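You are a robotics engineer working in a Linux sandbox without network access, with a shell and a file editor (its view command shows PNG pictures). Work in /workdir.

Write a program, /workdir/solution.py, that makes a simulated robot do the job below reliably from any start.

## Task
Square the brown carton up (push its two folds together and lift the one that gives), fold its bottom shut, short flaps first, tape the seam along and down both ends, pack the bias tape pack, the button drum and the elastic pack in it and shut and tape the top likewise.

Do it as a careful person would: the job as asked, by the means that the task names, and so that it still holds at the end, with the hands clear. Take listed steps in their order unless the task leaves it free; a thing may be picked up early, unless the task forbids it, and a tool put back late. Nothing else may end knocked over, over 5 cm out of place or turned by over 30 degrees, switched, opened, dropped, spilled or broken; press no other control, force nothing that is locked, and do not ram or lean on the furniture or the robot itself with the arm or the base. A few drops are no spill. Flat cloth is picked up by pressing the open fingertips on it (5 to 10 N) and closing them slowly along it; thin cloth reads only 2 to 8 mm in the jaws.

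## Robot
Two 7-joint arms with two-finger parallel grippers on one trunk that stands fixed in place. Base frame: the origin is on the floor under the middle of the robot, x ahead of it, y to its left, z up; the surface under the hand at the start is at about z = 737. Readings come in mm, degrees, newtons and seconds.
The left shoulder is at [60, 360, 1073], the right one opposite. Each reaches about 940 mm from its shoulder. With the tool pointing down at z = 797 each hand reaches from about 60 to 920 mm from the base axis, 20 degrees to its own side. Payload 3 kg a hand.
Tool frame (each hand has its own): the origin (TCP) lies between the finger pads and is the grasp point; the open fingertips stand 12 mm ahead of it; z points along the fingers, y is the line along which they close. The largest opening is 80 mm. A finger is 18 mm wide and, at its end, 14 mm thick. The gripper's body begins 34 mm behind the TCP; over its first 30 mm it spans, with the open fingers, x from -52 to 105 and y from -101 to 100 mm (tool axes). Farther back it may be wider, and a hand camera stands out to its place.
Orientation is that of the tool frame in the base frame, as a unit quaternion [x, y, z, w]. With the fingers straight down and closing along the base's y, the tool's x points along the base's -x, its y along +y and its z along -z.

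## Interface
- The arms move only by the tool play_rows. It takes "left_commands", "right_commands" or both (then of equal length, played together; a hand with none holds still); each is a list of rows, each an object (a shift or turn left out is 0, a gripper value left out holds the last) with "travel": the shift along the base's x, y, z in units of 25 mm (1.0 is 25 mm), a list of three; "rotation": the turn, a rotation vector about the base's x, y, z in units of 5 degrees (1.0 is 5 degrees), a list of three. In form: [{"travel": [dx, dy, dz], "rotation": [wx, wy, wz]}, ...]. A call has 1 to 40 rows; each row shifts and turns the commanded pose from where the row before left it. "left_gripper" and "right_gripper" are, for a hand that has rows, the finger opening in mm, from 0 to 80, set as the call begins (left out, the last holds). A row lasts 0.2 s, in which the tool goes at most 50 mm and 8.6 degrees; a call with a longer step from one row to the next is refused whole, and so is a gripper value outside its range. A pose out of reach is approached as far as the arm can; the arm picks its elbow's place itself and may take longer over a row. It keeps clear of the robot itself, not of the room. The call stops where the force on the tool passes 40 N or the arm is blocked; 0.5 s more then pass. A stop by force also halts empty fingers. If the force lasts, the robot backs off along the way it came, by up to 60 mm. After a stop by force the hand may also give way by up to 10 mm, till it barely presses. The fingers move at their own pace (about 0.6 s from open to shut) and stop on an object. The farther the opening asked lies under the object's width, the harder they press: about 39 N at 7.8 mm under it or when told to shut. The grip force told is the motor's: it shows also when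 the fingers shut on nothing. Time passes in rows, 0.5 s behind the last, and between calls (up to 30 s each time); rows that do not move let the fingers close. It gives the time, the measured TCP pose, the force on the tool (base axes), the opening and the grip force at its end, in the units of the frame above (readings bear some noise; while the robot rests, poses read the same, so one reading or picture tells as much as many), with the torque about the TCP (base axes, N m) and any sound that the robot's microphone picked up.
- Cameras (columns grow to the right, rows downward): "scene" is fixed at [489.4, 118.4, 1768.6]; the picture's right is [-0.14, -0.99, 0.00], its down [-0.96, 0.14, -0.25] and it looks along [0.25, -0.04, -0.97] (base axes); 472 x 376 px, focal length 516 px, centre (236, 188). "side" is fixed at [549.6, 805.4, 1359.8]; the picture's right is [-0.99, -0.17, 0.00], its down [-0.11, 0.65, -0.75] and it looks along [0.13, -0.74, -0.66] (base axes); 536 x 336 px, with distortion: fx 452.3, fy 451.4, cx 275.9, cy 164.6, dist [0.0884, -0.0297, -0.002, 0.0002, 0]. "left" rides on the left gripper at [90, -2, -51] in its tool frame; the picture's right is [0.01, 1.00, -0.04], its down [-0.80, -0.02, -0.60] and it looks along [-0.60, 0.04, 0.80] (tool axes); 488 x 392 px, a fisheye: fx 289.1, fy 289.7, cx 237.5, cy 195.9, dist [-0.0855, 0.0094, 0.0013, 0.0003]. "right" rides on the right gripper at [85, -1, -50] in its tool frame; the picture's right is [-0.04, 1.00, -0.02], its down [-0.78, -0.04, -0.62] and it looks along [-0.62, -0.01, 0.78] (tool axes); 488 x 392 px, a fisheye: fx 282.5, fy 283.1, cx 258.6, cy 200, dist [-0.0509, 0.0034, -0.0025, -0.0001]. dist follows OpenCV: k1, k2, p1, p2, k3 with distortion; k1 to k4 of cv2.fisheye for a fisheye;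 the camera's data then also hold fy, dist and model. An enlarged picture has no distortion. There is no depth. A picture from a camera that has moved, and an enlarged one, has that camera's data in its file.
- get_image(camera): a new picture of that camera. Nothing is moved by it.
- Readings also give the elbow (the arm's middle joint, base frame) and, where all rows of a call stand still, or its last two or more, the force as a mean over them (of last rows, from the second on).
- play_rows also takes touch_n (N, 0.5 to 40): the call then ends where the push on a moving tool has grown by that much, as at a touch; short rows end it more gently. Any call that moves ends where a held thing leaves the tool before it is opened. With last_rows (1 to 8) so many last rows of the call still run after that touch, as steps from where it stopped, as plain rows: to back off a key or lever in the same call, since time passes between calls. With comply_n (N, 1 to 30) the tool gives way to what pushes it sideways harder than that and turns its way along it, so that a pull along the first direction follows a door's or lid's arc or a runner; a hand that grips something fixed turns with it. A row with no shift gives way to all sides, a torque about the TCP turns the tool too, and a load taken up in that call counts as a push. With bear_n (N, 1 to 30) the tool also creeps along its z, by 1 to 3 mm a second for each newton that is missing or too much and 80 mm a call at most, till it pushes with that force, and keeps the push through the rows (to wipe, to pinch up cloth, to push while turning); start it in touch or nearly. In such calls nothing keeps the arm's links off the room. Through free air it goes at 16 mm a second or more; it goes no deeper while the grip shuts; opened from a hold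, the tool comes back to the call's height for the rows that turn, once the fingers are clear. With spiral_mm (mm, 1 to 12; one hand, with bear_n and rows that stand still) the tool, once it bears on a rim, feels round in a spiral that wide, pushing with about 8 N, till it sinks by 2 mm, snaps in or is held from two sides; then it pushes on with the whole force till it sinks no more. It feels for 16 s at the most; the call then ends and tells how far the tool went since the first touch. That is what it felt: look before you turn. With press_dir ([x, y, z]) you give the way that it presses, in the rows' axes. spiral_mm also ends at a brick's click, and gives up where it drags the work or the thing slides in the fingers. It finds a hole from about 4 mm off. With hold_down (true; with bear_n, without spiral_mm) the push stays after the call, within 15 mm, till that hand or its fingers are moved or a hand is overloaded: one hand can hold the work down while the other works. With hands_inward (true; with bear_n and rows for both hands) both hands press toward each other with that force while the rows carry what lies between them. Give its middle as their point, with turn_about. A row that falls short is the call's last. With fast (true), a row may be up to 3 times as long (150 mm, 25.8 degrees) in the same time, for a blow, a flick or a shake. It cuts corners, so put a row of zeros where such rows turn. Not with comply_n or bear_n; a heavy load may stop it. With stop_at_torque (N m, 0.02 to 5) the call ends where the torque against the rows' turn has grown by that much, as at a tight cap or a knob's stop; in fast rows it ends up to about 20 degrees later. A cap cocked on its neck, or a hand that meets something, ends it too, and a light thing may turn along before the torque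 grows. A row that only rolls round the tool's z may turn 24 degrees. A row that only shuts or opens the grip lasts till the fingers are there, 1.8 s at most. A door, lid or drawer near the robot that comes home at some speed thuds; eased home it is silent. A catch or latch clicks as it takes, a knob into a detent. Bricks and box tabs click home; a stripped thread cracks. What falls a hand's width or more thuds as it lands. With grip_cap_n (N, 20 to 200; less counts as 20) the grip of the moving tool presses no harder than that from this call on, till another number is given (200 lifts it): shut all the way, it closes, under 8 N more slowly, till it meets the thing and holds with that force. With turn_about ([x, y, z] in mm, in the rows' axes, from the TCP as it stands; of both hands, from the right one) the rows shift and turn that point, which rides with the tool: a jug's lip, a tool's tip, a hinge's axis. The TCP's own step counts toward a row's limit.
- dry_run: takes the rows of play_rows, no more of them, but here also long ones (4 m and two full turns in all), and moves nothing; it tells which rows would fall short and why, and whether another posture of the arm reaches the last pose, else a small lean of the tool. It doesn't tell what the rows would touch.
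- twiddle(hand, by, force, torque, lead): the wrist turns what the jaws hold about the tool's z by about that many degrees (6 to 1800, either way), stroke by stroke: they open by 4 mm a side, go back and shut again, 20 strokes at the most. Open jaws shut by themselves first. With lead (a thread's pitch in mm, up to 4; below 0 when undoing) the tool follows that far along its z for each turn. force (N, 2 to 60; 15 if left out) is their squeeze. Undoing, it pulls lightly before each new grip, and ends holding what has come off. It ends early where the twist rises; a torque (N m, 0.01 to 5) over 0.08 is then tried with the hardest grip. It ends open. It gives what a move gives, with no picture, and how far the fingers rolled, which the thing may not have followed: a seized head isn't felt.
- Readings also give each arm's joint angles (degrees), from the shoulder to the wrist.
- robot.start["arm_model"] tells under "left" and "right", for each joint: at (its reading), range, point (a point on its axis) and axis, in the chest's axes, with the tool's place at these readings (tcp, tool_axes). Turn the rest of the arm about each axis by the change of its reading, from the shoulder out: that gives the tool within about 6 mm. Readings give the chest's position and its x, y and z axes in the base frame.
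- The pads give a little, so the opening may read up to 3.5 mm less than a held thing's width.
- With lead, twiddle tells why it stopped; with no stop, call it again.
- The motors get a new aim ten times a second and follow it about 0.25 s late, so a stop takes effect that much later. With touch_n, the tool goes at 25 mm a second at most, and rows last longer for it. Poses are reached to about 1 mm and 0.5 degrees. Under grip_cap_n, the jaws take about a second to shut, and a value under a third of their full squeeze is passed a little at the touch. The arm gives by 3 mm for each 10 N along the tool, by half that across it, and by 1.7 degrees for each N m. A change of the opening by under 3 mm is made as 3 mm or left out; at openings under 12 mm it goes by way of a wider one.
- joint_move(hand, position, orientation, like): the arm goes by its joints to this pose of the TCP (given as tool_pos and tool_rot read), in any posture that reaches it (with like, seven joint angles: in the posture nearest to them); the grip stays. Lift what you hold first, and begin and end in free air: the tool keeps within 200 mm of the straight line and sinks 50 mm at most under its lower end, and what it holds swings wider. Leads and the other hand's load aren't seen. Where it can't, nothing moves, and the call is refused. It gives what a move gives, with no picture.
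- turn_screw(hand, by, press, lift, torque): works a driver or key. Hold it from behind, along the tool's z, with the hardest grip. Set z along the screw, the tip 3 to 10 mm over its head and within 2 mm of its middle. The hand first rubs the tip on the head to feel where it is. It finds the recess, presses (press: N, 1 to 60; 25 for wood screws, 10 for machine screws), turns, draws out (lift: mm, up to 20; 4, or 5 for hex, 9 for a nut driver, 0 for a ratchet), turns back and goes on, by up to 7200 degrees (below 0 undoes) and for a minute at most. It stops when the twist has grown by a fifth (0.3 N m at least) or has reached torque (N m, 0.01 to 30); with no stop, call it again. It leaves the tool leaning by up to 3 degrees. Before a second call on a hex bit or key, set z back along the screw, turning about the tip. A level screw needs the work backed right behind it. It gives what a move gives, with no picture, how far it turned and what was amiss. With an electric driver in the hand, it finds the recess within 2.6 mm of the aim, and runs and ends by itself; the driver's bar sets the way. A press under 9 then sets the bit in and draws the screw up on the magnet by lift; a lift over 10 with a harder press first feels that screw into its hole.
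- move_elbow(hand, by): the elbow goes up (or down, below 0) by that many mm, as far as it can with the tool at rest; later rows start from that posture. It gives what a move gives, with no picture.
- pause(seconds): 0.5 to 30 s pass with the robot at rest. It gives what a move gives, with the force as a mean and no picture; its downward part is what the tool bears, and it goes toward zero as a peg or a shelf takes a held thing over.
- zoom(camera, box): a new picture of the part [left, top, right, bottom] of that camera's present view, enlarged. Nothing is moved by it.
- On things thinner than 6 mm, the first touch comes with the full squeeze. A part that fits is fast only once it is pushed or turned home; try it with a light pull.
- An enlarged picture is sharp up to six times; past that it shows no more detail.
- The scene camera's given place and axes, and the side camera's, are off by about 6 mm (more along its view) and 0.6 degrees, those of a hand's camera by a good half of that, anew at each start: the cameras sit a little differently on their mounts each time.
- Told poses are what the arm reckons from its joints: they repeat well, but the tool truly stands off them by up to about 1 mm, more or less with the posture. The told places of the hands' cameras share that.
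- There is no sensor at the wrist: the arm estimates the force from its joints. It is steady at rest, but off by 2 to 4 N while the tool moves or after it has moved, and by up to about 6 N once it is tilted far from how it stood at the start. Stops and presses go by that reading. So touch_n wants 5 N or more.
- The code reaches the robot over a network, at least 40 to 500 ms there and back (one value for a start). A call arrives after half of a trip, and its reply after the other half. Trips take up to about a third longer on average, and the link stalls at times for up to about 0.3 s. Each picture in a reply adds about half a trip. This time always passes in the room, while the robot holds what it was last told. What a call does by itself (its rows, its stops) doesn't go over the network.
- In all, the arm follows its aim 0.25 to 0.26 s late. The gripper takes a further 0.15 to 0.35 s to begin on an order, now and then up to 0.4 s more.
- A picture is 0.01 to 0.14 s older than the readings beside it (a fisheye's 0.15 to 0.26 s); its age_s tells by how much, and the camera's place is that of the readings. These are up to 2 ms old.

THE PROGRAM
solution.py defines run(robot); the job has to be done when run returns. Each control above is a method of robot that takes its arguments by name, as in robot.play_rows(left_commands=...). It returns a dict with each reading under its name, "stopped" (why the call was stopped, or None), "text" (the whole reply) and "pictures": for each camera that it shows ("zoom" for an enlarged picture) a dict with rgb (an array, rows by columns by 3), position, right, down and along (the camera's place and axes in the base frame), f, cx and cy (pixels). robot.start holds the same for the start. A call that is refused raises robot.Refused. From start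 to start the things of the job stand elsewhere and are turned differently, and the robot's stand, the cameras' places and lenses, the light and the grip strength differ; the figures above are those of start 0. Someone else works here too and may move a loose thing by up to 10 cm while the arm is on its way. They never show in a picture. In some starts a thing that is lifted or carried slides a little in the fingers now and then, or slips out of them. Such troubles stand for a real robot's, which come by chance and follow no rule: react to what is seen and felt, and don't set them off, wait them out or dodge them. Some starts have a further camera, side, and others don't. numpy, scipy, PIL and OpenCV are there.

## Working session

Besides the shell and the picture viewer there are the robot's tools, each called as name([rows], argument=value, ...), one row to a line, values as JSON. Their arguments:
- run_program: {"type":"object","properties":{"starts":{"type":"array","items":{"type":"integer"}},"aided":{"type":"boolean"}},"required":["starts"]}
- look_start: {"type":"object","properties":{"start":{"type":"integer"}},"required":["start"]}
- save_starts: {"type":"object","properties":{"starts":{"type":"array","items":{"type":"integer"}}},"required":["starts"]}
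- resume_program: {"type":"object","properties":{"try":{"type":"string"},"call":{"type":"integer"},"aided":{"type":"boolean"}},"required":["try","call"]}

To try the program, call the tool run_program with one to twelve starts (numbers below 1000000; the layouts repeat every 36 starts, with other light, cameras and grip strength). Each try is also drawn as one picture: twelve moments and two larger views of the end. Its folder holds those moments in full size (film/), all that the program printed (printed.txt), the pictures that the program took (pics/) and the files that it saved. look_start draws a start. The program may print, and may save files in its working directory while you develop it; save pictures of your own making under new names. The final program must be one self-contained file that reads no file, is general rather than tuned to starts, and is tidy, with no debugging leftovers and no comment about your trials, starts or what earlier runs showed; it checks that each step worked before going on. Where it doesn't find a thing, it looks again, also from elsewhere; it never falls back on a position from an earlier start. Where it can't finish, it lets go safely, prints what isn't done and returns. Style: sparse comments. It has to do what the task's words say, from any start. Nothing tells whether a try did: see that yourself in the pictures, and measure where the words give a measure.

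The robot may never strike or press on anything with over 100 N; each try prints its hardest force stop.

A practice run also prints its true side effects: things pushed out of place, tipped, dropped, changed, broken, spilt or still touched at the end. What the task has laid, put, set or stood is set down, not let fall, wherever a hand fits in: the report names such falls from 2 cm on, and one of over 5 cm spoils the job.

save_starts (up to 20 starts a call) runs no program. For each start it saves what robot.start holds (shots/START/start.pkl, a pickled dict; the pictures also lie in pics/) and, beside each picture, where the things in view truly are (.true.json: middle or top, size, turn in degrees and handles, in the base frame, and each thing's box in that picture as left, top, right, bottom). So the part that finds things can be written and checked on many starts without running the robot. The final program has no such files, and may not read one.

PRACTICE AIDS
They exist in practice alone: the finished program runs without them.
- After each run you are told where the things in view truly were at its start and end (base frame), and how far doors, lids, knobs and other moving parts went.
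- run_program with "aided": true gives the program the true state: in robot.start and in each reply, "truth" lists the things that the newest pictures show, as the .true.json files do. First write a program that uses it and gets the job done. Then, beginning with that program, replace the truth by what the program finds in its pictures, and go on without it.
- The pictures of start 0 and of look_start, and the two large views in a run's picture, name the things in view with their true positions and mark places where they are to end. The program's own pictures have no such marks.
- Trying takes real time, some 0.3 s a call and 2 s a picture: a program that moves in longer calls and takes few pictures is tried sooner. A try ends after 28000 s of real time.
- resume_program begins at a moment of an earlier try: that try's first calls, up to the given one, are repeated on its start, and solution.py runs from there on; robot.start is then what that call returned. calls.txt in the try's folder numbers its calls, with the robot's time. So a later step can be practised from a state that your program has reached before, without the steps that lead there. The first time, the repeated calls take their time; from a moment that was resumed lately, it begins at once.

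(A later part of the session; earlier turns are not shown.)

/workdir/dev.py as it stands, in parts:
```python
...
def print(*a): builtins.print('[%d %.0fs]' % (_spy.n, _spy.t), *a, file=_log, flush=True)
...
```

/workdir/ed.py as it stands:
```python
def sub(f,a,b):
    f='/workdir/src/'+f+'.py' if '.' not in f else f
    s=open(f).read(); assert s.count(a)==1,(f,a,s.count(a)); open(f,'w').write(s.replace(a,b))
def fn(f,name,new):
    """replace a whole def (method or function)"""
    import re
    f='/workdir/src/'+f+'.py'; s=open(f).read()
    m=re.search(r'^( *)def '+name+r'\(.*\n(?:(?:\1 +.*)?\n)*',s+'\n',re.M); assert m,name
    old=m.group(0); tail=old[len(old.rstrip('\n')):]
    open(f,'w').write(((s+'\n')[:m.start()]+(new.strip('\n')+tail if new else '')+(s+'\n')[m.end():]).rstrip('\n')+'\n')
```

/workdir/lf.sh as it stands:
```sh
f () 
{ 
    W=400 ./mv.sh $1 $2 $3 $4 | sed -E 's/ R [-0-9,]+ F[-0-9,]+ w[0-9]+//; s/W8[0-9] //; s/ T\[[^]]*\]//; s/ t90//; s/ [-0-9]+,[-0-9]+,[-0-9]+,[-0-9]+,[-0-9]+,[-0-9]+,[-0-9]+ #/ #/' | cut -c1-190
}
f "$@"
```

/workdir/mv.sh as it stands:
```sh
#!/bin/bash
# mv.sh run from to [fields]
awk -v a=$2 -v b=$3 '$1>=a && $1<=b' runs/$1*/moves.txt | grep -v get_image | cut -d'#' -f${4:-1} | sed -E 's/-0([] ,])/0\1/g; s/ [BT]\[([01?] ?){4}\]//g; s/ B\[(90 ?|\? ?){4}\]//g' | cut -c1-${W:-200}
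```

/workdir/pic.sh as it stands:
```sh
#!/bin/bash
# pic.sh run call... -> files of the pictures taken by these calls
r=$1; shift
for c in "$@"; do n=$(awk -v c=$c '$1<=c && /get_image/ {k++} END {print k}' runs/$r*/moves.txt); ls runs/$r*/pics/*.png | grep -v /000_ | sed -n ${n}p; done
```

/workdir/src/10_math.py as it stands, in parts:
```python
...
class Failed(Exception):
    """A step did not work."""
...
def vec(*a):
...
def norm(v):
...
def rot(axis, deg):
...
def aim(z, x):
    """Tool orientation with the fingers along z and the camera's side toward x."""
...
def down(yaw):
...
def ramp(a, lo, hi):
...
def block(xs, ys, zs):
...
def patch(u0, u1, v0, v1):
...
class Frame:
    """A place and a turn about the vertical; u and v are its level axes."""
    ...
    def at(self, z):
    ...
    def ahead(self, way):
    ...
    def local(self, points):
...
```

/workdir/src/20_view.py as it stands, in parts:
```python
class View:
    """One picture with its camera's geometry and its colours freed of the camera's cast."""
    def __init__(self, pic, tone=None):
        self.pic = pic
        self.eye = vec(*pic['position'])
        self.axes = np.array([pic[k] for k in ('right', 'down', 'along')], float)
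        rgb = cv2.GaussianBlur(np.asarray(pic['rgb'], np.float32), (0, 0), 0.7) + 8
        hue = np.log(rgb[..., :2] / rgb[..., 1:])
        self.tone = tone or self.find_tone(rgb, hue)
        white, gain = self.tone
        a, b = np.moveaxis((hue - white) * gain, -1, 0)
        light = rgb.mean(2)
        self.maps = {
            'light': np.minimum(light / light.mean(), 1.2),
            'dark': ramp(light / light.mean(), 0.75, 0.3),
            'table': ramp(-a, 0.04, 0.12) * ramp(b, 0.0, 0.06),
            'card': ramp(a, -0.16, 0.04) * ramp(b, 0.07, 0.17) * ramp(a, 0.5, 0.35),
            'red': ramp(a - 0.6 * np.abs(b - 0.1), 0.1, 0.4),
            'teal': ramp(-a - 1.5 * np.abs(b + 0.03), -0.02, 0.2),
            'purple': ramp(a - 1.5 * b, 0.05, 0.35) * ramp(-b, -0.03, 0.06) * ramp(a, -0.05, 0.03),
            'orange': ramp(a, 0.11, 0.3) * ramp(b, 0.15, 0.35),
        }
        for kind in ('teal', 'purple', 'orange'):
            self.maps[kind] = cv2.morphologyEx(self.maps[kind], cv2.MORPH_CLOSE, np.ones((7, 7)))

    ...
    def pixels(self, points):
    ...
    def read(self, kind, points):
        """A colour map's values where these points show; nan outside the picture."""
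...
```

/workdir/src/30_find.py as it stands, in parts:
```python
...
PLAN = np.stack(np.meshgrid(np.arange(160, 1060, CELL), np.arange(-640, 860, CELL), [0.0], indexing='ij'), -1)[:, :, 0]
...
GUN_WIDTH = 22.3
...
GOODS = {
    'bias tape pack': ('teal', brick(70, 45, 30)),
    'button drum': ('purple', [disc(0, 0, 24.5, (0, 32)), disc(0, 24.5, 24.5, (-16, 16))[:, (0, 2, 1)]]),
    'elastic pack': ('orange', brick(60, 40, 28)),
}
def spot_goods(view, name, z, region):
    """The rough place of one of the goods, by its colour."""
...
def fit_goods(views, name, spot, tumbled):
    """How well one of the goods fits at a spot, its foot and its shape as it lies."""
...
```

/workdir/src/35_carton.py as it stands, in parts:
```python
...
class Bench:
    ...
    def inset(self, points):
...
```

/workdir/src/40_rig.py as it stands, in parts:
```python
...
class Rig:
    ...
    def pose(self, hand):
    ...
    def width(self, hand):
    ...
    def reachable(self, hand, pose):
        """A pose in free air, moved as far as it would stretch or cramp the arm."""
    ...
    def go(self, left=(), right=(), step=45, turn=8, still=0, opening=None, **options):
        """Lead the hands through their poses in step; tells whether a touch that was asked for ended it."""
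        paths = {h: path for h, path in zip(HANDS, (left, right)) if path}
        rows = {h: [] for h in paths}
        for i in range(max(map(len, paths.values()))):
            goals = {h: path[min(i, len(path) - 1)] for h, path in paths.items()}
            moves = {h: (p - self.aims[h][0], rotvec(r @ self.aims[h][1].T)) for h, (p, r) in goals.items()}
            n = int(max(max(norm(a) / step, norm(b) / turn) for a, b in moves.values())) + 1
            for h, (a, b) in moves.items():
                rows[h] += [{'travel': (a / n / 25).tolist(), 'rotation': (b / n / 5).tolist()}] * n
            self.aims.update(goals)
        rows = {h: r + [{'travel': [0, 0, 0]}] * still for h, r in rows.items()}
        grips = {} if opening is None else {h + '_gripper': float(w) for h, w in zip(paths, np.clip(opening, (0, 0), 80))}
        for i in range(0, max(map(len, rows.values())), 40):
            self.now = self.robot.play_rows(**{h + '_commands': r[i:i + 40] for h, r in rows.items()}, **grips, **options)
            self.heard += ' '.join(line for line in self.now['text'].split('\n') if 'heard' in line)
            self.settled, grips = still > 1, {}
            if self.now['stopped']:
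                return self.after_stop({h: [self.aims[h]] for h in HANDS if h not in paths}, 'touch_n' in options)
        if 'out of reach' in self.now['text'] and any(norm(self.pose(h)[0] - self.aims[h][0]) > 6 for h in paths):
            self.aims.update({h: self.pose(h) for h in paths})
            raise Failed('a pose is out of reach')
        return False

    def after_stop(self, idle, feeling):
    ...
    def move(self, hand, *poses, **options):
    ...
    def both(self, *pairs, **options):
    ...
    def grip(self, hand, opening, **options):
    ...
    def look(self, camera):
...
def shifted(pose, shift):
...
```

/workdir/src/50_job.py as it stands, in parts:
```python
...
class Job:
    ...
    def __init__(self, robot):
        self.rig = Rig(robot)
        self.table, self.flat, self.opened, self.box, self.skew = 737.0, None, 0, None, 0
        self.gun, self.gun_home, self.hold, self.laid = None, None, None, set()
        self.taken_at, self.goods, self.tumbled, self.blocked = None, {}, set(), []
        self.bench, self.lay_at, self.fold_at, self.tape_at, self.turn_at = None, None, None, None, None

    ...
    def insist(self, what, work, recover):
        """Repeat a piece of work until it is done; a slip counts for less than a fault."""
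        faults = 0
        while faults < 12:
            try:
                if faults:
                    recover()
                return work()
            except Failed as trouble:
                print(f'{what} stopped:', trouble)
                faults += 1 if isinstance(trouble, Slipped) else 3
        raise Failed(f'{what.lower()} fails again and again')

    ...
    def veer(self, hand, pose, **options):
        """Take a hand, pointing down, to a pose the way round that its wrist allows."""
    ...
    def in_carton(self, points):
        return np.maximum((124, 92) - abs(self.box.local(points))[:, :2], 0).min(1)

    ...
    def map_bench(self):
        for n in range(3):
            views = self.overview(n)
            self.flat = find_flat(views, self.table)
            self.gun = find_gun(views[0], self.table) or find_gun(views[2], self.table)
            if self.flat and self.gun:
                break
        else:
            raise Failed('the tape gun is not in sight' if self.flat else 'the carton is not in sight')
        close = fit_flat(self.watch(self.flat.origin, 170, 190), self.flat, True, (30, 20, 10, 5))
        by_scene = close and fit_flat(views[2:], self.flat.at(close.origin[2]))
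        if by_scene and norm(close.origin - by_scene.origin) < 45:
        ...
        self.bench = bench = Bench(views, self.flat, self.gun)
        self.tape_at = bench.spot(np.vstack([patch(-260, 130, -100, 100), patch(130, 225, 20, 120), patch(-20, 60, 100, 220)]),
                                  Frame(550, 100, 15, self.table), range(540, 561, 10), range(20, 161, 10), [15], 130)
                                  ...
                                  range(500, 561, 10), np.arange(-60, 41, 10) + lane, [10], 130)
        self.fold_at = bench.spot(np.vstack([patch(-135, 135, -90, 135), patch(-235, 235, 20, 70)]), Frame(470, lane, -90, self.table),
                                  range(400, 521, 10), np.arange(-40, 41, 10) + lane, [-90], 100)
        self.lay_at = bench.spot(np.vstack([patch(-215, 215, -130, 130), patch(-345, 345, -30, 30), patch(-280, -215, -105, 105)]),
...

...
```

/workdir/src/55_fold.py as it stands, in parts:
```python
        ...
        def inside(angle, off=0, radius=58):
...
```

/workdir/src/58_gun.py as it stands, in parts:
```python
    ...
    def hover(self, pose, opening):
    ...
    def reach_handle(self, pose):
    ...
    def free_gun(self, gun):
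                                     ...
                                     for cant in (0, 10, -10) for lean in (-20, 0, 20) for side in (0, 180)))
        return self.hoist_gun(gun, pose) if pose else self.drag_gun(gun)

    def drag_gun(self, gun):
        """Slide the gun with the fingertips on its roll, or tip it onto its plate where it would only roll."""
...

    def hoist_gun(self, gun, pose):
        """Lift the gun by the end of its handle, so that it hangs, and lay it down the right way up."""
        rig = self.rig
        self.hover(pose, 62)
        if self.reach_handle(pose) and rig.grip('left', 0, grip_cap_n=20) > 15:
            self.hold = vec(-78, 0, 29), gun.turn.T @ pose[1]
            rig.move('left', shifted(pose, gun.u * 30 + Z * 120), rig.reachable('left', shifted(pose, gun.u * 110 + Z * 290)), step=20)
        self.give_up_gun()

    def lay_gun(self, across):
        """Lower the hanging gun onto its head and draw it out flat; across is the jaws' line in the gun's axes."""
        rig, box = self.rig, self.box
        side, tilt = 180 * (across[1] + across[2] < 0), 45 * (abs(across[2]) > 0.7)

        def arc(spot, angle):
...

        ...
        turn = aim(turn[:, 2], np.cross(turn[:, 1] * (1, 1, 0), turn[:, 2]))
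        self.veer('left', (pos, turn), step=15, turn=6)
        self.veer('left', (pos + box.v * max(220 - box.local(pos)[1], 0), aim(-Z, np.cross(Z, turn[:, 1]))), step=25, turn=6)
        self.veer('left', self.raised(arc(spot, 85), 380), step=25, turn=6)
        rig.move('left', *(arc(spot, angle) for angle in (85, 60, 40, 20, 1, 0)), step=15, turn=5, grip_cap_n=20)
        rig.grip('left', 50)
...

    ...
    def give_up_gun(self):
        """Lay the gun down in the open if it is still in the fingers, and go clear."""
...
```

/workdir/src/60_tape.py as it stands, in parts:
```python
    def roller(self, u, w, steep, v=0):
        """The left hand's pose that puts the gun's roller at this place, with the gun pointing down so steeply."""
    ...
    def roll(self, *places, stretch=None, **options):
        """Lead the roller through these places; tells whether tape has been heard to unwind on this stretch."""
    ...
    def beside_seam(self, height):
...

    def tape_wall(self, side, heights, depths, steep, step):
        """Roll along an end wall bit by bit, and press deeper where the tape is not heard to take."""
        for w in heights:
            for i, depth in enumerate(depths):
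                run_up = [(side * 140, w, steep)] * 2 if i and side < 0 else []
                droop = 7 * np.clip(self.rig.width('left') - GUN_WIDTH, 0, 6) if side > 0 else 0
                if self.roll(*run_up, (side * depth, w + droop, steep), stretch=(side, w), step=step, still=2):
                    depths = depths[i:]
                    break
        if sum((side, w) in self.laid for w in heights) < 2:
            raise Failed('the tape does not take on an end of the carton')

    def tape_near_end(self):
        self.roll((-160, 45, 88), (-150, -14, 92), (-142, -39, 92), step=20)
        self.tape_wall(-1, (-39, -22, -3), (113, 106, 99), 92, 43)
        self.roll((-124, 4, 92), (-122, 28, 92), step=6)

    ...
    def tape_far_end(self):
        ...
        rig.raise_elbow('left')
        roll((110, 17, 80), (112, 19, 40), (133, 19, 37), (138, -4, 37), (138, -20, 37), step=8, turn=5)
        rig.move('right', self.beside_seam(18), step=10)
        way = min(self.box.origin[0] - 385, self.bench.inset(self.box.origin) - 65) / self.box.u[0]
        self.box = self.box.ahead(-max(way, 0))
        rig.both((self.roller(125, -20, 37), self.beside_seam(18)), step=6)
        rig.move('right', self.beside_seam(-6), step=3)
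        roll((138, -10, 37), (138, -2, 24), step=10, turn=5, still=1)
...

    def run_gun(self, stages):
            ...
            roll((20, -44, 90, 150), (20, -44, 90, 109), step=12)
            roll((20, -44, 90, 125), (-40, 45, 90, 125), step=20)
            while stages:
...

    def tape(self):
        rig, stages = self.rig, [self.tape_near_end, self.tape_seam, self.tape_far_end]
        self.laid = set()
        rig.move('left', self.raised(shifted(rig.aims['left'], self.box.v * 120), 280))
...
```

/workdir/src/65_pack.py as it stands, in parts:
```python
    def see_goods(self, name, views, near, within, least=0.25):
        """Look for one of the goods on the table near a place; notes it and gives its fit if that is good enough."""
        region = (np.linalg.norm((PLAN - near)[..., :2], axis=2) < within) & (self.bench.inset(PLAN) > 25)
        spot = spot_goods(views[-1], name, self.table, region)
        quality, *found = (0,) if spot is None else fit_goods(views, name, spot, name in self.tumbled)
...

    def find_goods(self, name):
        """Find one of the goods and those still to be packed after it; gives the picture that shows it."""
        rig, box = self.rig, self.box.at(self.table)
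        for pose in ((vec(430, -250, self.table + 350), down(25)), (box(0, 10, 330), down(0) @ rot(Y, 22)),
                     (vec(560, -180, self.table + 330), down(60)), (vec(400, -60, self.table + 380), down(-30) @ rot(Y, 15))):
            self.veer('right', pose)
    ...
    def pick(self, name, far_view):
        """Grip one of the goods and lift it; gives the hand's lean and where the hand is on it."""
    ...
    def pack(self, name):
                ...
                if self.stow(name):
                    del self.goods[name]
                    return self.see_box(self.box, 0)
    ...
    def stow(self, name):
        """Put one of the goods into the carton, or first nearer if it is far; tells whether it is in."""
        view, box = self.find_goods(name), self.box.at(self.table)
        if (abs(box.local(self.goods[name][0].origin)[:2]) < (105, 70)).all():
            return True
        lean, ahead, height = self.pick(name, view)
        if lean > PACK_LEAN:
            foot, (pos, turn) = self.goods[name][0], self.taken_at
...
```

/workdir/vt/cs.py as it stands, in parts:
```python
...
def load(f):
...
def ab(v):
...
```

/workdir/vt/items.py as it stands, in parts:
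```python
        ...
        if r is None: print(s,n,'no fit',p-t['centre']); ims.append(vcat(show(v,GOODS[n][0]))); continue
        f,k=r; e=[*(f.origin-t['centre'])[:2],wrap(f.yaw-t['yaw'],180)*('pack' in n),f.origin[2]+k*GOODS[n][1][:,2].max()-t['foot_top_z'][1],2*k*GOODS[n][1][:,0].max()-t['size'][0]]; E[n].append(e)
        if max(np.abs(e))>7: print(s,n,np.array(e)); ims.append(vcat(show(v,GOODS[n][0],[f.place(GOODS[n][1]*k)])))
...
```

```bash
cd /workdir && bash lf.sh 089_start74 143 178 1,2,4 | cut -c1-150; python3 - <<'E'
import re
t=open('/workdir/runs/089_start74/calls.txt').read().split('\n')
for l in t[164:171]: print(l[:260])
E
ls runs/089_start74
```

```text
144 tape_far_end L 622,122,1096 F0,0,11 w22 box 553,103,857 y15 left hand out of reach, approached as far as the arm can: row 1 # -20,4,30,125,90,58,5
145 roll L 803,170,1016 F2,1,-4 w24 box 553,103,857 y15  # -16,51,24,73,66,75,116 # c-35,13,13 h58,4,-10 piv14 pry6 M-9,-27,34
146 tape_far_end L 803,170,1016 F2,1,-3 w24 box 553,103,857 y15  # -16,51,24,73,66,75,116 # c-34,13,13 h58,4,-10 piv14 pry5 M-8,-27,34
147 tape_far_end L 621,122,1015 F3,0,-4 w24 box 393,66,857 y15  # -22,22,30,119,81,70,98 # c-35,14,13 h58,5,-10 piv14 pry5 M-7,-8,50
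148 tape_far_end L 621,122,1016 F3,-1,-4 w24 box 393,66,857 y15  # -22,22,30,119,81,70,98 # c-34,14,13 h58,5,-9 piv14 pry6 M-10,-7,50
149 roll L 658,133,1003 F2,0,-5 w24 box 393,66,857 y15  # -22,30,28,110,78,73,112 # c-33,13,14 h58,4,-10 piv15 pry6 M-32,-8,45
150 roll L 668,135,984 F2,0,-4 w24 box 393,66,857 y15  # -21,35,28,106,77,75,117 # c-34,13,13 h58,4,-10 piv14 pry5 M-10,-14,40
151 roll L 653,132,992 F8,2,-4 w25 box 393,66,857 y15 heard: rip # -22,32,28,110,78,74,116 # c-34,11,13 h58,9,-10 piv14 pry1 M3,-25,94
152 roll L 654,132,983 F6,0,-3 w25 box 393,66,857 y15  # -21,33,28,110,78,74,115 # c-35,11,13 h58,8,-9 piv14 pry2 M17,-13,78
153 roll L 650,131,984 F8,1,-4 w25 box 392,66,857 y15  # -22,32,28,111,78,74,115 # c-34,10,13 h59,10,-10 piv14 pry0 M15,-34,84
154 roll L 648,130,986 F9,1,-4 w26 box 392,66,857 y15  # -22,32,28,111,79,74,115 # c-34,10,13 h58,11,-10 piv14 pry0 M6,-35,92
155 roll L 644,129,990 F7,1,-6 w26 box 392,66,857 y15  # -22,31,28,112,79,74,115 # c-34,9,13 h59,13,-11 piv14 pry-2 M-1,-42,92
156 roll L 641,128,993 F7,1,-5 w27 box 392,66,857 y15  # -22,30,29,113,79,74,115 # c-33,8,13 h58,14,-11 piv15 pry-4 M-2,-52,74
157 roll L 638,127,996 F6,0,-4 w27 box 392,66,857 y15  # -22,30,29,113,80,74,115 # c-33,7,13 h59,16,-10 piv14 pry-6 M-13,-38,79
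158 roll L 652,131,980 F1,0,-4 w27 box 392,66,857 y15  # -21,33,28,110,78,74,116 # c-33,8,13 h59,15,-10 piv14 pry-5 M18,-15,49
159 roll L 648,130,978 F2,-1,-4 w27 box 392,66,857 y15  # -21,33,28,111,78,74,115 # c-33,7,13 h59,15,-10 piv14 pry-5 M2,-15,45
160 roll L 646,129,978 F2,0,-5 w27 box 392,66,857 y15  # -21,33,28,111,78,74,115 # c-33,8,13 h59,15,-10 piv14 pry-5 M3,-18,42
161 roll L 643,128,976 F2,0,-4 w27 box 392,66,857 y15  # -21,33,28,112,79,74,115 # c-33,8,13 h59,14,-10 piv14 pry-4 M-1,-31,43
162 roll L 640,128,977 F4,0,-4 w27 box 392,66,857 y15  # -21,32,28,112,79,74,114 # c-33,8,13 h59,16,-10 piv14 pry-5 M9,-20,71
163 roll L 638,128,976 F5,2,-4 w27 box 392,66,857 y15  # -22,32,28,113,79,74,114 # c-33,7,14 h58,16,-10 piv15 pry-5 M-10,-31,80
164 give_up_gun L 638,128,976 F5,1,-4 w27 box 392,66,857 y15  # -22,32,28,113,79,74,114 # c-33,7,14 h58,16,-10 piv15 pry-5 M-9,-28,81
165 veer L 637,127,1004 F0,-1,-6 w27 box 392,65,857 y15 left hand out of reach, approached as far as the arm can: row 11 (row 11: joint 5 at its end (
166 veer L 637,128,1032 F1,0,-5 w25 box 392,65,857 y15  # -22,12,36,123,82,48,98 # c-31,12,13 h61,10,-12 piv15 pry1 M-9,14,41
167 veer L 581,336,1032 F0,-2,-4 w22 box 392,65,857 y15  # 97,76,-101,132,64,63,99 # c-27,17,15 h61,0,-18 piv21 pry10 M0,4,7
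168 veer L 633,274,1032 F0,0,-4 w22 box 392,65,857 y15  # 94,60,-98,138,120,70,-36 # c-27,17,15 h61,0,-18 piv21 pry10 M17,26,-5
169 lay_gun L 404,339,764 F1,-1,3 w28 box 393,65,857 y15 stopped in row 31 (left hand): the force on the tool passed its limit at 75 N  # 92,62,-68,16
170 lay_gun L 404,339,764 F1,-2,4 w28 box 392,66,857 y15  # 92,62,-68,163,132,71,-53 # c-31,17,-3 h62,-4,-9 piv4 pry12 M-56,-14,24
171 give_up_gun L 404,339,764 F1,-1,4 w28 box 392,66,857 y15  # 92,62,-68,163,132,71,-53 # c-31,17,-3 h62,-4,-9 piv4 pry12 M-47,3,19
172 veer L 404,338,1107 F0,0,-4 w22 box 392,66,857 y15  # 115,73,-139,158,69,93,-26 # c-31,17,5 h59,0,-21 piv16 pry10 M24,38,6
173 veer L 404,338,1108 F0,-1,-3 w22 box 392,66,857 y15  # 109,72,-129,144,48,97,-21 # c-30,17,5 h59,0,-21 piv16 pry11 M1,20,19
174 veer L 636,273,1107 F-1,-1,-2 w22 box 392,66,857 y15  # 96,58,-106,125,79,65,-53 # c-31,17,5 h59,0,-21 piv17 pry10 M6,33,1
175 lay_gun L 394,339,761 F1,0,-2 w22 box 392,66,857 y15  # 98,63,-68,155,98,58,-70 # c-32,18,-2 h62,0,-4 piv1 pry11 M15,-1,2
176 lay_gun L 394,339,760 F0,0,0 w50 box 392,66,857 y15  # 98,64,-68,155,97,58,-70 # 
177 lay_gun L 393,339,806 F0,-2,0 w50 box 392,66,857 y15  # 104,62,-78,158,89,60,-66 # 
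178 give_up_gun L 393,339,806 F0,-2,0 w62 box 392,66,857 y15  # 104,62,-78,158,89,60,-66 # 
165 373.9 s play_rows
166 377.0 s play_rows
167 383.6 s play_rows
168 388.1 s play_rows
169 395.1 s play_rows
170 396.4 s play_rows
171 398.4 s play_rows
calls.txt
film
film.png
gun.pkl
log.txt
moves.txt
pics
printed.txt
solution.py
state_1_14.txt
state_2_38.txt
state_3_59.txt
state_4_72.txt
state_5_95.txt
state_6_103.txt
```

```bash
cd /workdir && grep -h 'out of reach' runs/089_start74/moves.txt | grep -v 'row 1 #' | cut -d'#' -f1 | cut -c60-520; cat dev.py | cut -c1-220; bash lf.sh 089_start74 212 219 1 | cut -c1-100
```

```text
 w80 W88 B[90 90 90 90] T[? -0 0 1] box 392,65,857 y15 t90 left hand out of reach, approached as far as the arm can: row 11 (row 11: joint 5 at its end (1 is at the shoulder); short by 3.0 mm and 6.0 degrees) | heard: snap 
w80 W88 B[90 90 90 90] T[? -0 -0 2] box 394,66,857 y15 t90 left hand out of reach, approached as far as the arm can: row 7 (row 7: joint 4 at its end (1 is at the shoulder); short by 7.0 mm and 0.0 degrees) 
0 W88 B[90 90 90 89] T[? -0 -0 2] box 394,66,857 y15 t90 left hand out of reach, approached as far as the arm can: row 7 (row 7: joint 4 at its end (1 is at the shoulder); short by 9.0 mm and 0.0 degrees) 


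# ---- development wrapper ----
import builtins, pickle, base64, zlib, sys, traceback, time
np.set_printoptions(precision=1, suppress=True, linewidth=200)
_log = open('log.txt', 'w'); _moves = open('moves.txt', 'w')
def _g(v, p='%.0f'): return ','.join(p % x for x in v)
class Spy:
    def __init__(s, robot, n=0):
        s.r = robot; s.start = robot.start; s.Refused = robot.Refused; s.n = n; s.T = {}; s.t = 0; s.take(robot.start); s.rig = None
    def take(s, r):
        s.fresh = set(); s.t = r.get('time_s', s.t)
        for t in r.get('truth') or []: s.T[t['name']] = t; s.fresh.add(t['name'])
    def ang(s, n):
        n = 'brown carton ' + n
        return '%.0f' % s.T[n]['now'] if n in s.fresh else '?'
    def truth(s):
        if not s.fresh: return ''
        o = 'W%s B[%s] T[%s]' % (s.ang('left wall') if s.ang('left wall') != '?' else s.ang('right wall'), *[' '.join(s.ang('%s %s flap' % (a, e)) for a in ('left', 'right', 'front', 'back')) for e in ('bottom', 'top')])
        c = s.T['brown carton'] if 'brown carton' in s.fresh else None
        if c:
            a = c['yaw']
            if c['tilt'] < 30: o += ' flat %s y%.0f t%.0f' % (_g(vec(*c['centre']) + 75 * vec(cos(a), sin(a), 0)), a, c['tilt'])
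            elif 'brown carton back wall' in s.fresh: o += ' box %s y%.0f t%.0f' % (_g((vec(*c['centre']) + s.T['brown carton back wall']['centre']) / 2), a, c['tilt'])
            else: o += ' front %s y%.0f t%.0f' % (_g(c['centre']), a, c['tilt'])
        return o
    def things(s):
        return ' | '.join('%s %s y%.0f t%.0f' % (n.split()[-2], _g(s.T[n]['centre']), s.T[n]['yaw'], s.T[n]['tilt']) for n in ('red tape gun', *GOODS) if n in s.fresh)
    def inhand(s, r):
        if 'red tape gun' not in s.fresh or not 15 < r['left_grip_width'] < 40: return ''
        g = s.T['red tape gun']; P = vec(*r['left_tool_pos']); R = Rotation.from_quat(r['left_tool_rot']).as_matrix()
        c, h = (vec(*g['centre']) - P) @ R, (vec(*g['handles'][0]) - P) @ R
        return 'c%s h%s piv%.0f pry%.0f M%s' % (_g(c), _g(h), np.degrees(np.arctan2((c - h)[2], -(c - h)[0])), np.degrees(np.arcsin(unit(c - h)[1])), _g(vec(*r['left_ft_torque']) @ R * 100))
    def __getattr__(s, name):
        def call(**k):
            f = sys._getframe(1)
            while f and not (isinstance(f.f_locals.get('self'), Job) and f.f_code.co_name not in ('insist', 'travel')): f = f.f_back
            where = f.f_code.co_name if f else ''
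            try: r = getattr(s.r, name)(**k)
            except s.Refused as e:
                print('REFUSED', where, name, e); raise
            s.n += 1; s.take(r)
            if 'left_tool_pos' in r:
                hs = ' '.join('%s %s F%s w%.0f' % (h[0].upper(), _g(r[h + '_tool_pos']), _g(r[h + '_wrist_force']), r[h + '_grip_width']) for h in HANDS)
                extra = ' | '.join(l for l in r['text'].split('\n') if not l.startswith(('left_', 'right_', 'left joints', 'right joints', 'time_s', 'chest', 'stops so far', 'hardest', 'truth')))
                extra = extra.replace('the force on the tool changed by as much as was asked', 'touch').split('; the commanded')[0].split('(the readings')[0]
                if name != 'pause': builtins.print(s.n, where, hs, s.truth(), extra, '#', *[_g(r[h + '_joint angles']) for h in HANDS], '#', s.things(), '#', s.inhand(r), file=_moves, flush=True)
                if extra and name != 'pause' and not extra.rstrip().endswith(('touch', 'rip', 'snap')) and 'mean' not in extra: print('>>', where, extra)
            else: builtins.print(s.n, where, name, k.get('camera'), file=_moves, flush=True)
            return {k: v for k, v in r.items() if k != 'truth'}
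        return call
def print(*a): builtins.print('[%d %.0fs]' % (_spy.n, _spy.t), *a, file=_log, flush=True)
def _show(x):
    if isinstance(x, Frame): return '(%s)' % _g(x.state, '%.1f')
    if isinstance(x, (tuple, list)): return ' '.join(map(_show, x))
    if isinstance(x, np.ndarray) and x.ndim == 2: return _g(np.ptp(x, axis=0))
    if isinstance(x, float): return '%.2f' % x
    return str(x).replace('\n', '')
def _trace(name):
    f = globals()[name]
    def g(*a, **k):
        r = f(*a, **k); print('  ', name, *[x for x in a if isinstance(x, str)], _show(r), '~', _spy.things() if 'g' in name.split('_')[1][0] else _spy.truth()); return r
    globals()[name] = g
for _n in TRACE:
    if _n in globals(): _trace(_n)
_go = Rig.go
def _split(self, left=(), right=(), **k):
    f = sys._getframe(1)
    while f and f.f_code.co_name not in SPLIT: f = f.f_back
    n = max(len(left), len(right))
    if not f or n < 2: return _go(self, left, right, **k)
    for i in range(n):
        if _go(self, *[[p[min(i, len(p) - 1)]] if p else () for p in (left, right)], **k): return True
        k.pop('opening', None)
    return False
Rig.go = _split
def _pack(x):
    if isinstance(x, (Frame, Bench, Arm, Rig, Job)): return ('@' + type(x).__name__, {k: _pack(v) for k, v in x.__dict__.items() if k not in ('robot', 'now')})
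    if isinstance(x, dict): return {k: _pack(v) for k, v in x.items()}
    if isinstance(x, (list, tuple)): return type(x)(_pack(v) for v in x)
    if isinstance(x, View): return None
    if isinstance(x, np.ndarray) and x.size > 9999: return x.round().astype(np.float32)
    return x
def _unpack(x):
    if isinstance(x, tuple) and len(x) == 2 and isinstance(x[0], str) and x[0][:1] == '@':
        o = object.__new__(globals()[x[0][1:]]); o.__dict__.update(_unpack(x[1])); return o
    if isinstance(x, dict): return {k: _unpack(v) for k, v in x.items()}
    if isinstance(x, (list, tuple)): return type(x)(_unpack(v) for v in x)
    return x
def run(robot):
    global _spy
    if RESUME:
        first, n, state = pickle.loads(zlib.decompress(base64.b64decode(RESUME)))
        _spy = Spy(robot, n); old = _unpack(state); now = robot.start if 'left_tool_pos' in robot.start else _spy.pause(seconds=0.5)
        init = Rig.__init__; Rig.__init__ = lambda s, r: None; job = Job(_spy); job.__dict__.update(old.__dict__); job.rig.robot = _spy; job.rig.now = now
        for h in HANDS:
            if norm(job.rig.aims[h][0] - job.rig.pose(h)[0]) > 12: print('DIVERGED', h, job.rig.aims[h][0], job.rig.pose(h)[0]); job.rig.aims[h] = job.rig.pose(h)
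    else:
        first = 0; _spy = Spy(robot); job = Job(_spy)
    t0 = time.time()
    for i, (name, step) in list(enumerate(job.steps()))[first:LAST]:
        try: step()
        except Exception as e:
            print('FAILED', i, name, repr(e), _spy.truth(), ' < '.join('%s:%d' % (f.name, f.lineno) for f in traceback.extract_tb(e.__traceback__)[:0:-1]))
            for c in ('scene', 'left', 'right'): _spy.get_image(camera=c)
            if LETGO: job.let_go()
            return
        print('done', i, name, _spy.truth(), _show([job.lay_at, job.fold_at, job.tape_at]) if i == 0 else '')
        open('state_%d_%d.txt' % (i + 1, _spy.n), 'w').write(base64.b64encode(zlib.compress(pickle.dumps((i + 1, _spy.n, _pack(job))))).decode())
    try:
        if 'extra' in globals(): extra(job)
    except Exception: print(repr(sys.exc_info()[1]), [(f.name, f.lineno) for f in traceback.extract_tb(sys.exc_info()[2])])
    print('END real %.0f s' % (time.time() - t0))
214 roll L 358,239,1030 F1,0,-4 w22 box 394,66,857 y15 left hand out of reach, approached as far as 
215 give_up_gun L 358,239,1030 F1,0,-4 w22 box 394,66,857 y15  
216 veer L 386,228,1111 F1,-1,-5 w22 box 394,66,857 y15  
217 veer L 348,280,1111 F0,-1,-4 w22 box 394,66,857 y15  
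218 veer L 636,283,1111 F0,0,-4 w22 box 394,66,857 y15  
219 lay_gun L 393,348,765 F-1,-1,3 w22 box 394,66,857 y15  
```

```bash
cd /workdir && W=400 ./mv.sh 089_start70 116 130 1,3 | sed -E 's/ R [-0-9,]+ F[-0-9,]+ w[0-9]+//; s/W8[0-9] //; s/ T\[[^]]*\]//; s/(tape|button|elastic) [-0-9,]+ y-?[0-9]+ t[0-9]+//g' | cut -c1-150; python3 mont.py 3 0.8 $(./pic.sh 089_start70 119 131 143)
```

```text
116 look_for_gun L 450,350,1129 F0,-2,0 w62 box 548,105,875 y15 t90  #  |  |  
119 veer L 501,268,1129 F-2,1,1 w62 box 548,105,875 y15 t90  #  |  |  
120 hover L 501,269,903 F-1,-2,0 w62 box 548,105,875 y15 t90  #  |  |  |  
121 reach_handle L 501,269,818 F-2,0,0 w62 box 548,105,875 y15 t90  #  |  |  |  
122 reach_handle L 502,268,785 F-1,-2,0 w62 B[90 90 87 87] box 548,105,875 y15 t90 stopped in row 10 (left hand): touch #  |  |  |  
123 reach_handle L 501,269,785 F1,-1,-1 w62 box 548,105,875 y15 t90  #  |  |  |  
124 give_up_gun L 501,269,785 F1,-2,-1 w62 box 548,105,875 y15 t90  #  |  |  |  
125 lift_hands L 501,269,1129 F-2,-1,-2 w62 box 548,104,875 y15 t90  #  |  |  
126 lift_hands L 501,269,1128 F-1,-2,-1 w62 box 548,104,875 y15 t90  #  |  |  
127 look_for_gun L 450,350,1129 F-1,-1,-2 w62 box 548,104,875 y15 t90  #  |  |  
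130 veer L 503,270,1128 F-1,-1,-1 w62 box 548,104,875 y15 t90  #  |  |  
```

View /workdir/m.png

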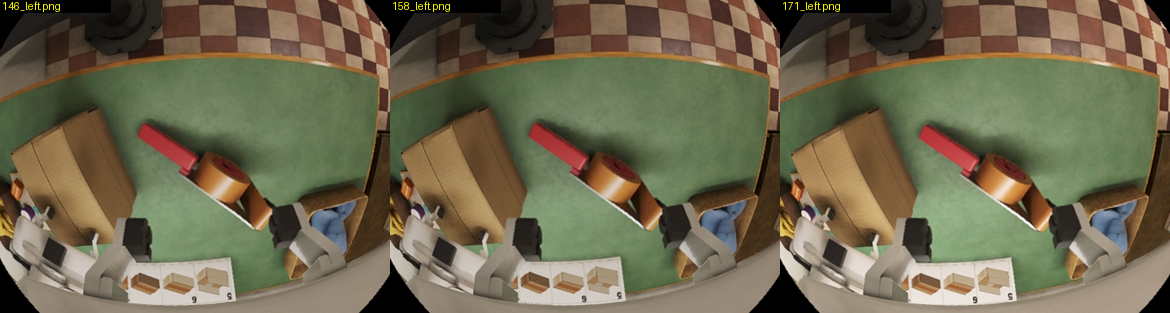

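```bash
cd /workdir && cat > e1.py <<'E'
from ed import *
sub('40_rig',"""        if 'out of reach' in self.now['text'] and any(norm(self.pose(h)[0] - self.aims[h][0]) > 6 for h in paths):
            self.aims.update({h: self.pose(h) for h in paths})
            raise Failed('a pose is out of reach')
        return False
""","""            if 'out of reach' in self.now['text']:
                short = max(norm(self.pose(h)[0] - self.aims[h][0]) for h in paths)
                self.aims.update({h: self.pose(h) for h in paths})
                if short > 10:
                    raise Failed('a pose is out of reach')
                break
        return False
""")
sub('58_gun',"""        return self.hoist_gun(gun, pose) if pose else self.drag_gun(gun)""",
"""        if not (pose and self.hoist_gun(gun, pose)):
            self.drag_gun(gun)""")
fn('58_gun','hoist_gun','''
    def hoist_gun(self, gun, pose):
        """Lift the gun by the end of its handle, so that it hangs, and lay it down the right way up; tells whether it came."""
        rig = self.rig
        self.hover(pose, 62)
        caught = self.reach_handle(pose) and rig.grip('left', 0, grip_cap_n=20) > 15
        if caught:
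            self.hold = vec(-78, 0, 29), gun.turn.T @ pose[1]
            rig.move('left', shifted(pose, gun.u * 30 + Z * 120), rig.reachable('left', shifted(pose, gun.u * 110 + Z * 290)), step=20)
        self.give_up_gun()
        return caught
''')
sub('58_gun',"""        self.veer('left', (pos, turn), step=15, turn=6)
        self.veer('left', (pos + box.v * max(220 - box.local(pos)[1], 0), aim(-Z, np.cross(Z, turn[:, 1]))), step=25, turn=6)
""","""        aside = pos + box.v * max(220 - box.local(pos)[1], 0), aim(-Z, np.cross(Z, turn[:, 1]))
        rig.move('left', *(rig.reachable('left', pose) for pose in ((pos, turn), aside)), step=18, turn=6)
""")
sub('58_gun',"(85, 60, 40, 20, 1, 0)), step=15,","(85, 60, 40, 20, 1, 0)), step=12,")
fn('60_tape','tape_wall','''
    def tape_wall(self, side, heights, depths, steep, step):
        """Roll along an end wall bit by bit; press deeper where the tape is not heard to take, unless that pries the jaws open."""
        for w in heights:
            for i, depth in enumerate(depths):
                run_up = [(side * 140, w, steep)] * 2 if i and side < 0 else []
                place = side * depth, w + 7 * self.pried() * (side > 0), steep
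                taken = self.roll(*run_up, place, stretch=(side, w), step=step, still=2)
                if taken or side > 0 and w != heights[-1] and self.pried() > 3.2:
                    depths = depths[i:]
                    break
        needed = 1 if side in self.rolled else 2
        self.rolled.add(side)
        if sum((side, w) in self.laid for w in heights) < needed:
            raise Failed('the tape does not take on an end of the carton')
''')
sub('60_tape',"""    def tape_wall(""","""    def pried(self):
        return np.clip(self.rig.width('left') - GUN_WIDTH, 0, 6)

    def tape_wall(""")
sub('60_tape',"self.laid = set()","self.laid, self.rolled = set(), set()")
sub('50_job',"self.gun, self.gun_home, self.hold, self.laid = None, None, None, set()","self.gun, self.gun_home, self.hold, self.laid, self.rolled = None, None, None, set(), set()")
sub('60_tape',"(112, 19, 40), (133, 19, 37), (138, -4, 37), (138, -20, 37), step=8","(112, 19, 54), (133, 19, 51), (138, -4, 51), (138, -20, 51), step=8")
sub('60_tape',"""        self.box = self.box.ahead(-max(way, 0))
        rig.both((self.roller(125, -20, 37), self.beside_seam(18)), step=6)
""","""        for share in (0.35, 0.65):
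            self.box = self.box.ahead(-share * max(way, 0))
            rig.both((self.roller(125, -20, 37), self.beside_seam(18)), step=6, turn=5)
""")
sub('60_tape',"(-40, 45, 90, 125), step=20)","(-40 if len(stages) > 1 else 100, 45, 90, 125), step=20)")
sub('50_job',"patch(130, 225, 20, 120)","patch(130, 240, 20, 120)")
sub('50_job',"""np.vstack([patch(-135, 135, -90, 135), patch(-235, 235, 20, 70)]), Frame(470, lane, -90, self.table),
                                  range(400, 521, 10), np.arange(-40, 41, 10) + lane, [-90], 100)""",
"""np.vstack([patch(-135, 135, -90, 135), patch(-235, 235, 20, 70), patch(-255, -125, 145, 195)]),
                                  Frame(470, lane, -90, self.table), range(400, 521, 10), np.arange(-60, 41, 10) + lane, [-90], 100)""")
sub('50_job',"while faults < 12:","while faults < 16:")
E
PYTHONPATH=$PYTHONPATH:. python3 e1.py; cat exp/inside.py; cat > vt/ins.py <<'E'
from cs import *
import pickle
rows=[]
for f in sorted(glob.glob('runs/089*/inside.pkl'))[:6]:
    D=pickle.load(open(f,'rb'))
    print(f,type(D),len(D),[type(x) for x in D][:6]); break
E
PYTHONPATH=$PYTHONPATH:vt python3 vt/ins.py
```

```text
_pk = Job.pack
def _pack2(self, name):
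    _pk(self, name)
    if name == 'elastic pack':
        self.veer('right', (self.box.at(self.table)(0, 10, 330), down(0) @ rot(Y, 22)))
        v = self.rig.look('right')
        pickle.dump((self.table, v.pic, v.tone, v.eye, self.box.state, _spy.T), open('inside.pkl', 'wb'))
        self.see_box(self.box, 0)
Job.pack = _pack2
runs/089_start56/inside.pkl <class 'tuple'> 6 [<class 'numpy.float64'>, <class 'dict'>, <class 'tuple'>, <class 'numpy.ndarray'>, <class 'numpy.ndarray'>, <class 'dict'>]
```

```bash
cd /workdir && cat > vt/ins.py <<'E'
from cs import *
import pickle
ims=[]
for f in sorted(glob.glob('runs/089*/inside.pkl')):
    table,pic,tone,eye,st,T=pickle.load(open(f,'rb'))
    v=View(pic,tone); v.eye=eye; ab(v); box=Frame(*st).at(table)
    t=T['elastic pack']; e=Frame(*t['centre'][:2],t['yaw'],t['foot_top_z'][1])
    p=e.place(block(range(-25,26,4),range(-15,16,4),[0])); fl=box.place(block(range(-100,101,8),range(-65,66,8),[30]))
    print(f[10:17],'pack a',np.percentile(v.read('a',p),[25,50,75]).round(2),'b',np.percentile(v.read('b',p),[50]).round(2),'box a',np.percentile(v.read('a',fl),[50,75]).round(2),'b',np.percentile(v.read('b',fl),[50]).round(2))
    c,r=v.pixels(box(0,0,40)); c=int(c); r=int(r)
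    a,b=v.maps['a'],v.maps['b']; m=ramp(a-0.45*b,0.03,0.15)
    ims.append(np.vstack([cv2.resize(i[max(r-100,0):r+100,max(c-120,0):c+120],(200,166)) for i in (pic['rgb'],np.repeat((m*255).astype(np.uint8)[...,None],3,2))]))
ims=ims[:8]
Image.fromarray(np.vstack([np.hstack(ims[:4]),np.hstack(ims[4:8])])).save('m.png')
E
PYTHONPATH=$PYTHONPATH:vt python3 vt/ins.py
```

```text
tart56/ pack a [0.3  0.39 0.46] b [0.33] box a [0.2  0.23] b [0.26]
tart61/ pack a [0.17 0.22 0.28] b [0.4] box a [0.18 0.21] b [0.28]
tart64/ pack a [0.22 0.29 0.34] b [0.39] box a [0.19 0.22] b [0.23]
tart65/ pack a [0.23 0.29 0.36] b [0.46] box a [0.23 0.25] b [0.38]
tart67/ pack a [0.23 0.36 0.42] b [0.44] box a [0.21 0.3 ] b [0.33]
tart68/ pack a [0.24 0.35 0.41] b [0.48] box a [0.21 0.27] b [0.29]
tart69/ pack a [0.24 0.34 0.4 ] b [0.45] box a [0.17 0.21] b [0.28]
tart71/ pack a [0.23 0.32 0.38] b [0.41] box a [0.2  0.23] b [0.25]
tart72/ pack a [0.33 0.49 0.56] b [0.44] box a [0.23 0.32] b [0.33]
```

View /workdir/m.png

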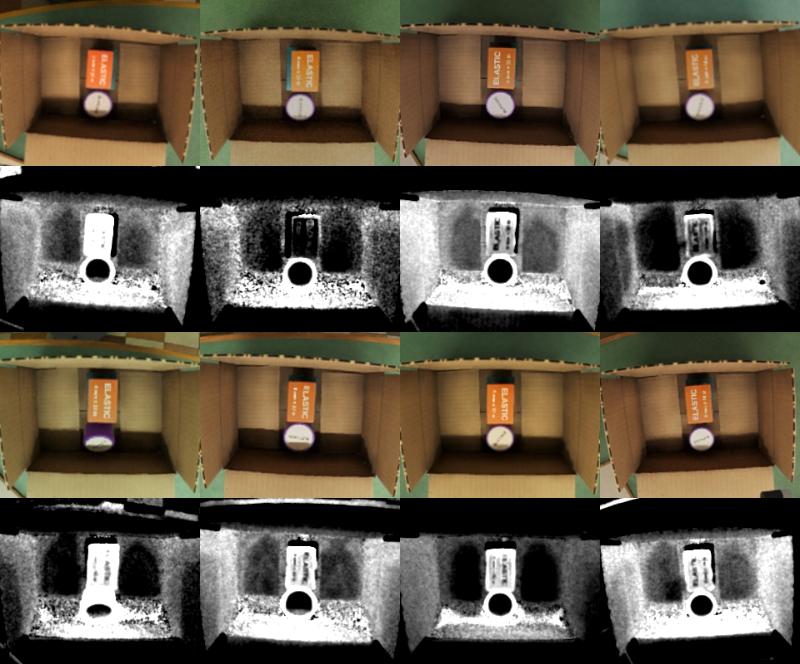

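```bash
cd /workdir && cat > vt/ins.py <<'E'
from cs import *
import pickle
for f in sorted(glob.glob('runs/089*/inside.pkl')):
    table,pic,tone,eye,st,T=pickle.load(open(f,'rb'))
    v=View(pic,tone); v.eye=eye; ab(v); box=Frame(*st).at(table)
    a,b=v.maps['a'],v.maps['b']; L=v.maps['L']; v.maps['ch']=(a+b)*L/L.mean()
    t=T['elastic pack']; e=vec(*t['centre'][:2],t['foot_top_z'][1])
    P=box.place(block(range(-108,109,4),range(-72,73,4),[40])).reshape(55,37,3)
    ch=v.read('ch',P); m=ndimage.uniform_filter(ch,8)/np.median(ch)
    c,r=v.pixels(P); c0,r0=v.pixels(e); far=np.hypot(c-c0,r-r0)>45
    region=(abs(box.local(PLAN))[...,:2]<(105,70)).all(-1)
    o=[]
    for n in GOODS:
        s=spot_goods(v,n,table,region)
        o.append(None if s is None else (round(norm((s-T[n]['centre'])[:2])),round(fit_goods([v],n,s,True)[0],2)))
    print(f[10:17],'pos %.2f neg %.2f'%(m[~far].max(),m[far].max()),o)
E
PYTHONPATH=$PYTHONPATH:vt python3 vt/ins.py | sed 's/np.float64//g'
```

```text
tart56/ pos 4.06 neg 1.68 [None, (3, (0.51)), (14, (0.53))]
tart61/ pos 3.24 neg 1.26 [None, (2, (0.56)), (14, (0.44))]
tart64/ pos 3.58 neg 1.61 [None, (2, (0.68)), (9, (0.56))]
tart65/ pos 2.54 neg 1.40 [None, (4, (0.57)), (18, (0.19))]
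tart67/ pos 3.34 neg 1.41 [None, (5, (0.39)), (12, (0.4))]
tart68/ pos 3.42 neg 1.59 [None, (1, (0.45)), (12, (0.55))]
tart69/ pos 4.03 neg 1.58 [None, (2, (0.57)), (7, (0.49))]
tart71/ pos 3.29 neg 1.43 [None, (4, (0.58)), (9, (0.45))]
tart72/ pos 3.84 neg 1.72 [None, (1, (0.47)), (11, (0.27))]
```

```bash
cd /workdir && cat > e1.py <<'E'
from ed import *
sub('20_view',"""            'orange': ramp(a, 0.11, 0.3) * ramp(b, 0.15, 0.35),
""","""            'orange': ramp(a, 0.11, 0.3) * ramp(b, 0.15, 0.35),
            'glow': (a + b) * rgb[..., 0],
""")
s=open('src/30_find.py').read().rstrip('\n')
s+='''


def seen_inside(view, name, foot):
    """Whether one of the goods shows inside the open carton; orange has to outshine the brown around it."""
    points = foot.place(block(range(-108, 109, 4), range(-72, 73, 4), [35])).reshape(55, 37, 3)
    kind, glow = GOODS[name][0], view.read('glow', points)
    colour = ramp(glow / np.median(glow), 1.7, 2.5) if kind == 'orange' else view.read(kind, points)
    return ndimage.uniform_filter(colour, 8).max() > 0.3
'''
open('src/30_find.py','w').write(s)
sub('50_job',"[:, :2], 0).min(1)","[..., :2], 0).min(-1)")
sub('65_pack',"& (self.bench.inset(PLAN) > 25)\n","& (self.bench.inset(PLAN) > 25) & (self.in_carton(PLAN) < 14)\n")
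sub('65_pack',"""        rig, box = self.rig, self.box.at(self.table)
        for pose in ((vec(430, -250, self.table + 350), down(25)), (box(0, 10, 330), down(0) @ rot(Y, 22)),
""","""        rig = self.rig
        for pose in ((vec(430, -250, self.table + 350), down(25)), self.over_carton(),
""")
sub('65_pack',"""    def find_goods(""","""    def over_carton(self):
        return self.box.at(self.table)(0, 10, 330), down(0) @ rot(Y, 22)

    def find_goods(""")
sub('65_pack',"""        view, box = self.find_goods(name), self.box.at(self.table)
        if (abs(box.local(self.goods[name][0].origin)[:2]) < (105, 70)).all():
            return True
        lean, ahead, height = self.pick(name, view)
""","""        box = self.box.at(self.table)
        if name in self.tumbled:
            self.veer('right', self.over_carton())
            if seen_inside(self.rig.look('right'), name, box):
                return True
        lean, ahead, height = self.pick(name, self.find_goods(name))
""")
sub('65_pack',"del self.goods[name]","self.goods.pop(name, None)")
E
PYTHONPATH=$PYTHONPATH:. python3 e1.py; cat > vt/ins.py <<'E'
from cs import *
import pickle
for f in sorted(glob.glob('runs/%s*/inside.pkl'%sys.argv[1])):
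    table,pic,tone,eye,st,T=pickle.load(open(f,'rb'))
    v=View(pic,tone); v.eye=eye; box=Frame(*st).at(table)
    P=box.place(block(range(-108,109,4),range(-72,73,4),[35])).reshape(55,37,3); o=''
    for n in GOODS:
        t=T[n]; e=vec(*t['centre'][:2],t['foot_top_z'][1])
        kind, glow = GOODS[n][0], v.read('glow', P)
        m=ndimage.uniform_filter(ramp(glow / np.median(glow), 1.7, 2.5) if kind == 'orange' else v.read(kind, P),8)
        c,r=v.pixels(P); c0,r0=v.pixels(e); far=np.hypot(c-c0,r-r0)>47
        o+=' %s %.2f/%.2f'%(kind,m[~far].max(),m[far].max())
    print(f[10:17],o)
E
PYTHONPATH=$PYTHONPATH:vt python3 vt/ins.py 089
```

```text
tart56/  teal 0.06/0.00 purple 0.31/0.00 orange 0.90/0.00
tart61/  teal 0.17/0.00 purple 0.29/0.00 orange 0.82/0.00
tart64/  teal 0.09/0.00 purple 0.26/0.00 orange 0.84/0.00
tart65/  teal 0.05/0.00 purple 0.26/0.00 orange 0.64/0.00
tart67/  teal 0.14/0.00 purple 0.82/0.00 orange 0.81/0.00
tart68/  teal 0.12/0.00 purple 0.29/0.00 orange 0.84/0.00
tart69/  teal 0.17/0.00 purple 0.36/0.00 orange 0.88/0.00
tart71/  teal 0.13/0.00 purple 0.29/0.00 orange 0.75/0.00
tart72/  teal 0.02/0.00 purple 0.31/0.00 orange 0.88/0.01
```

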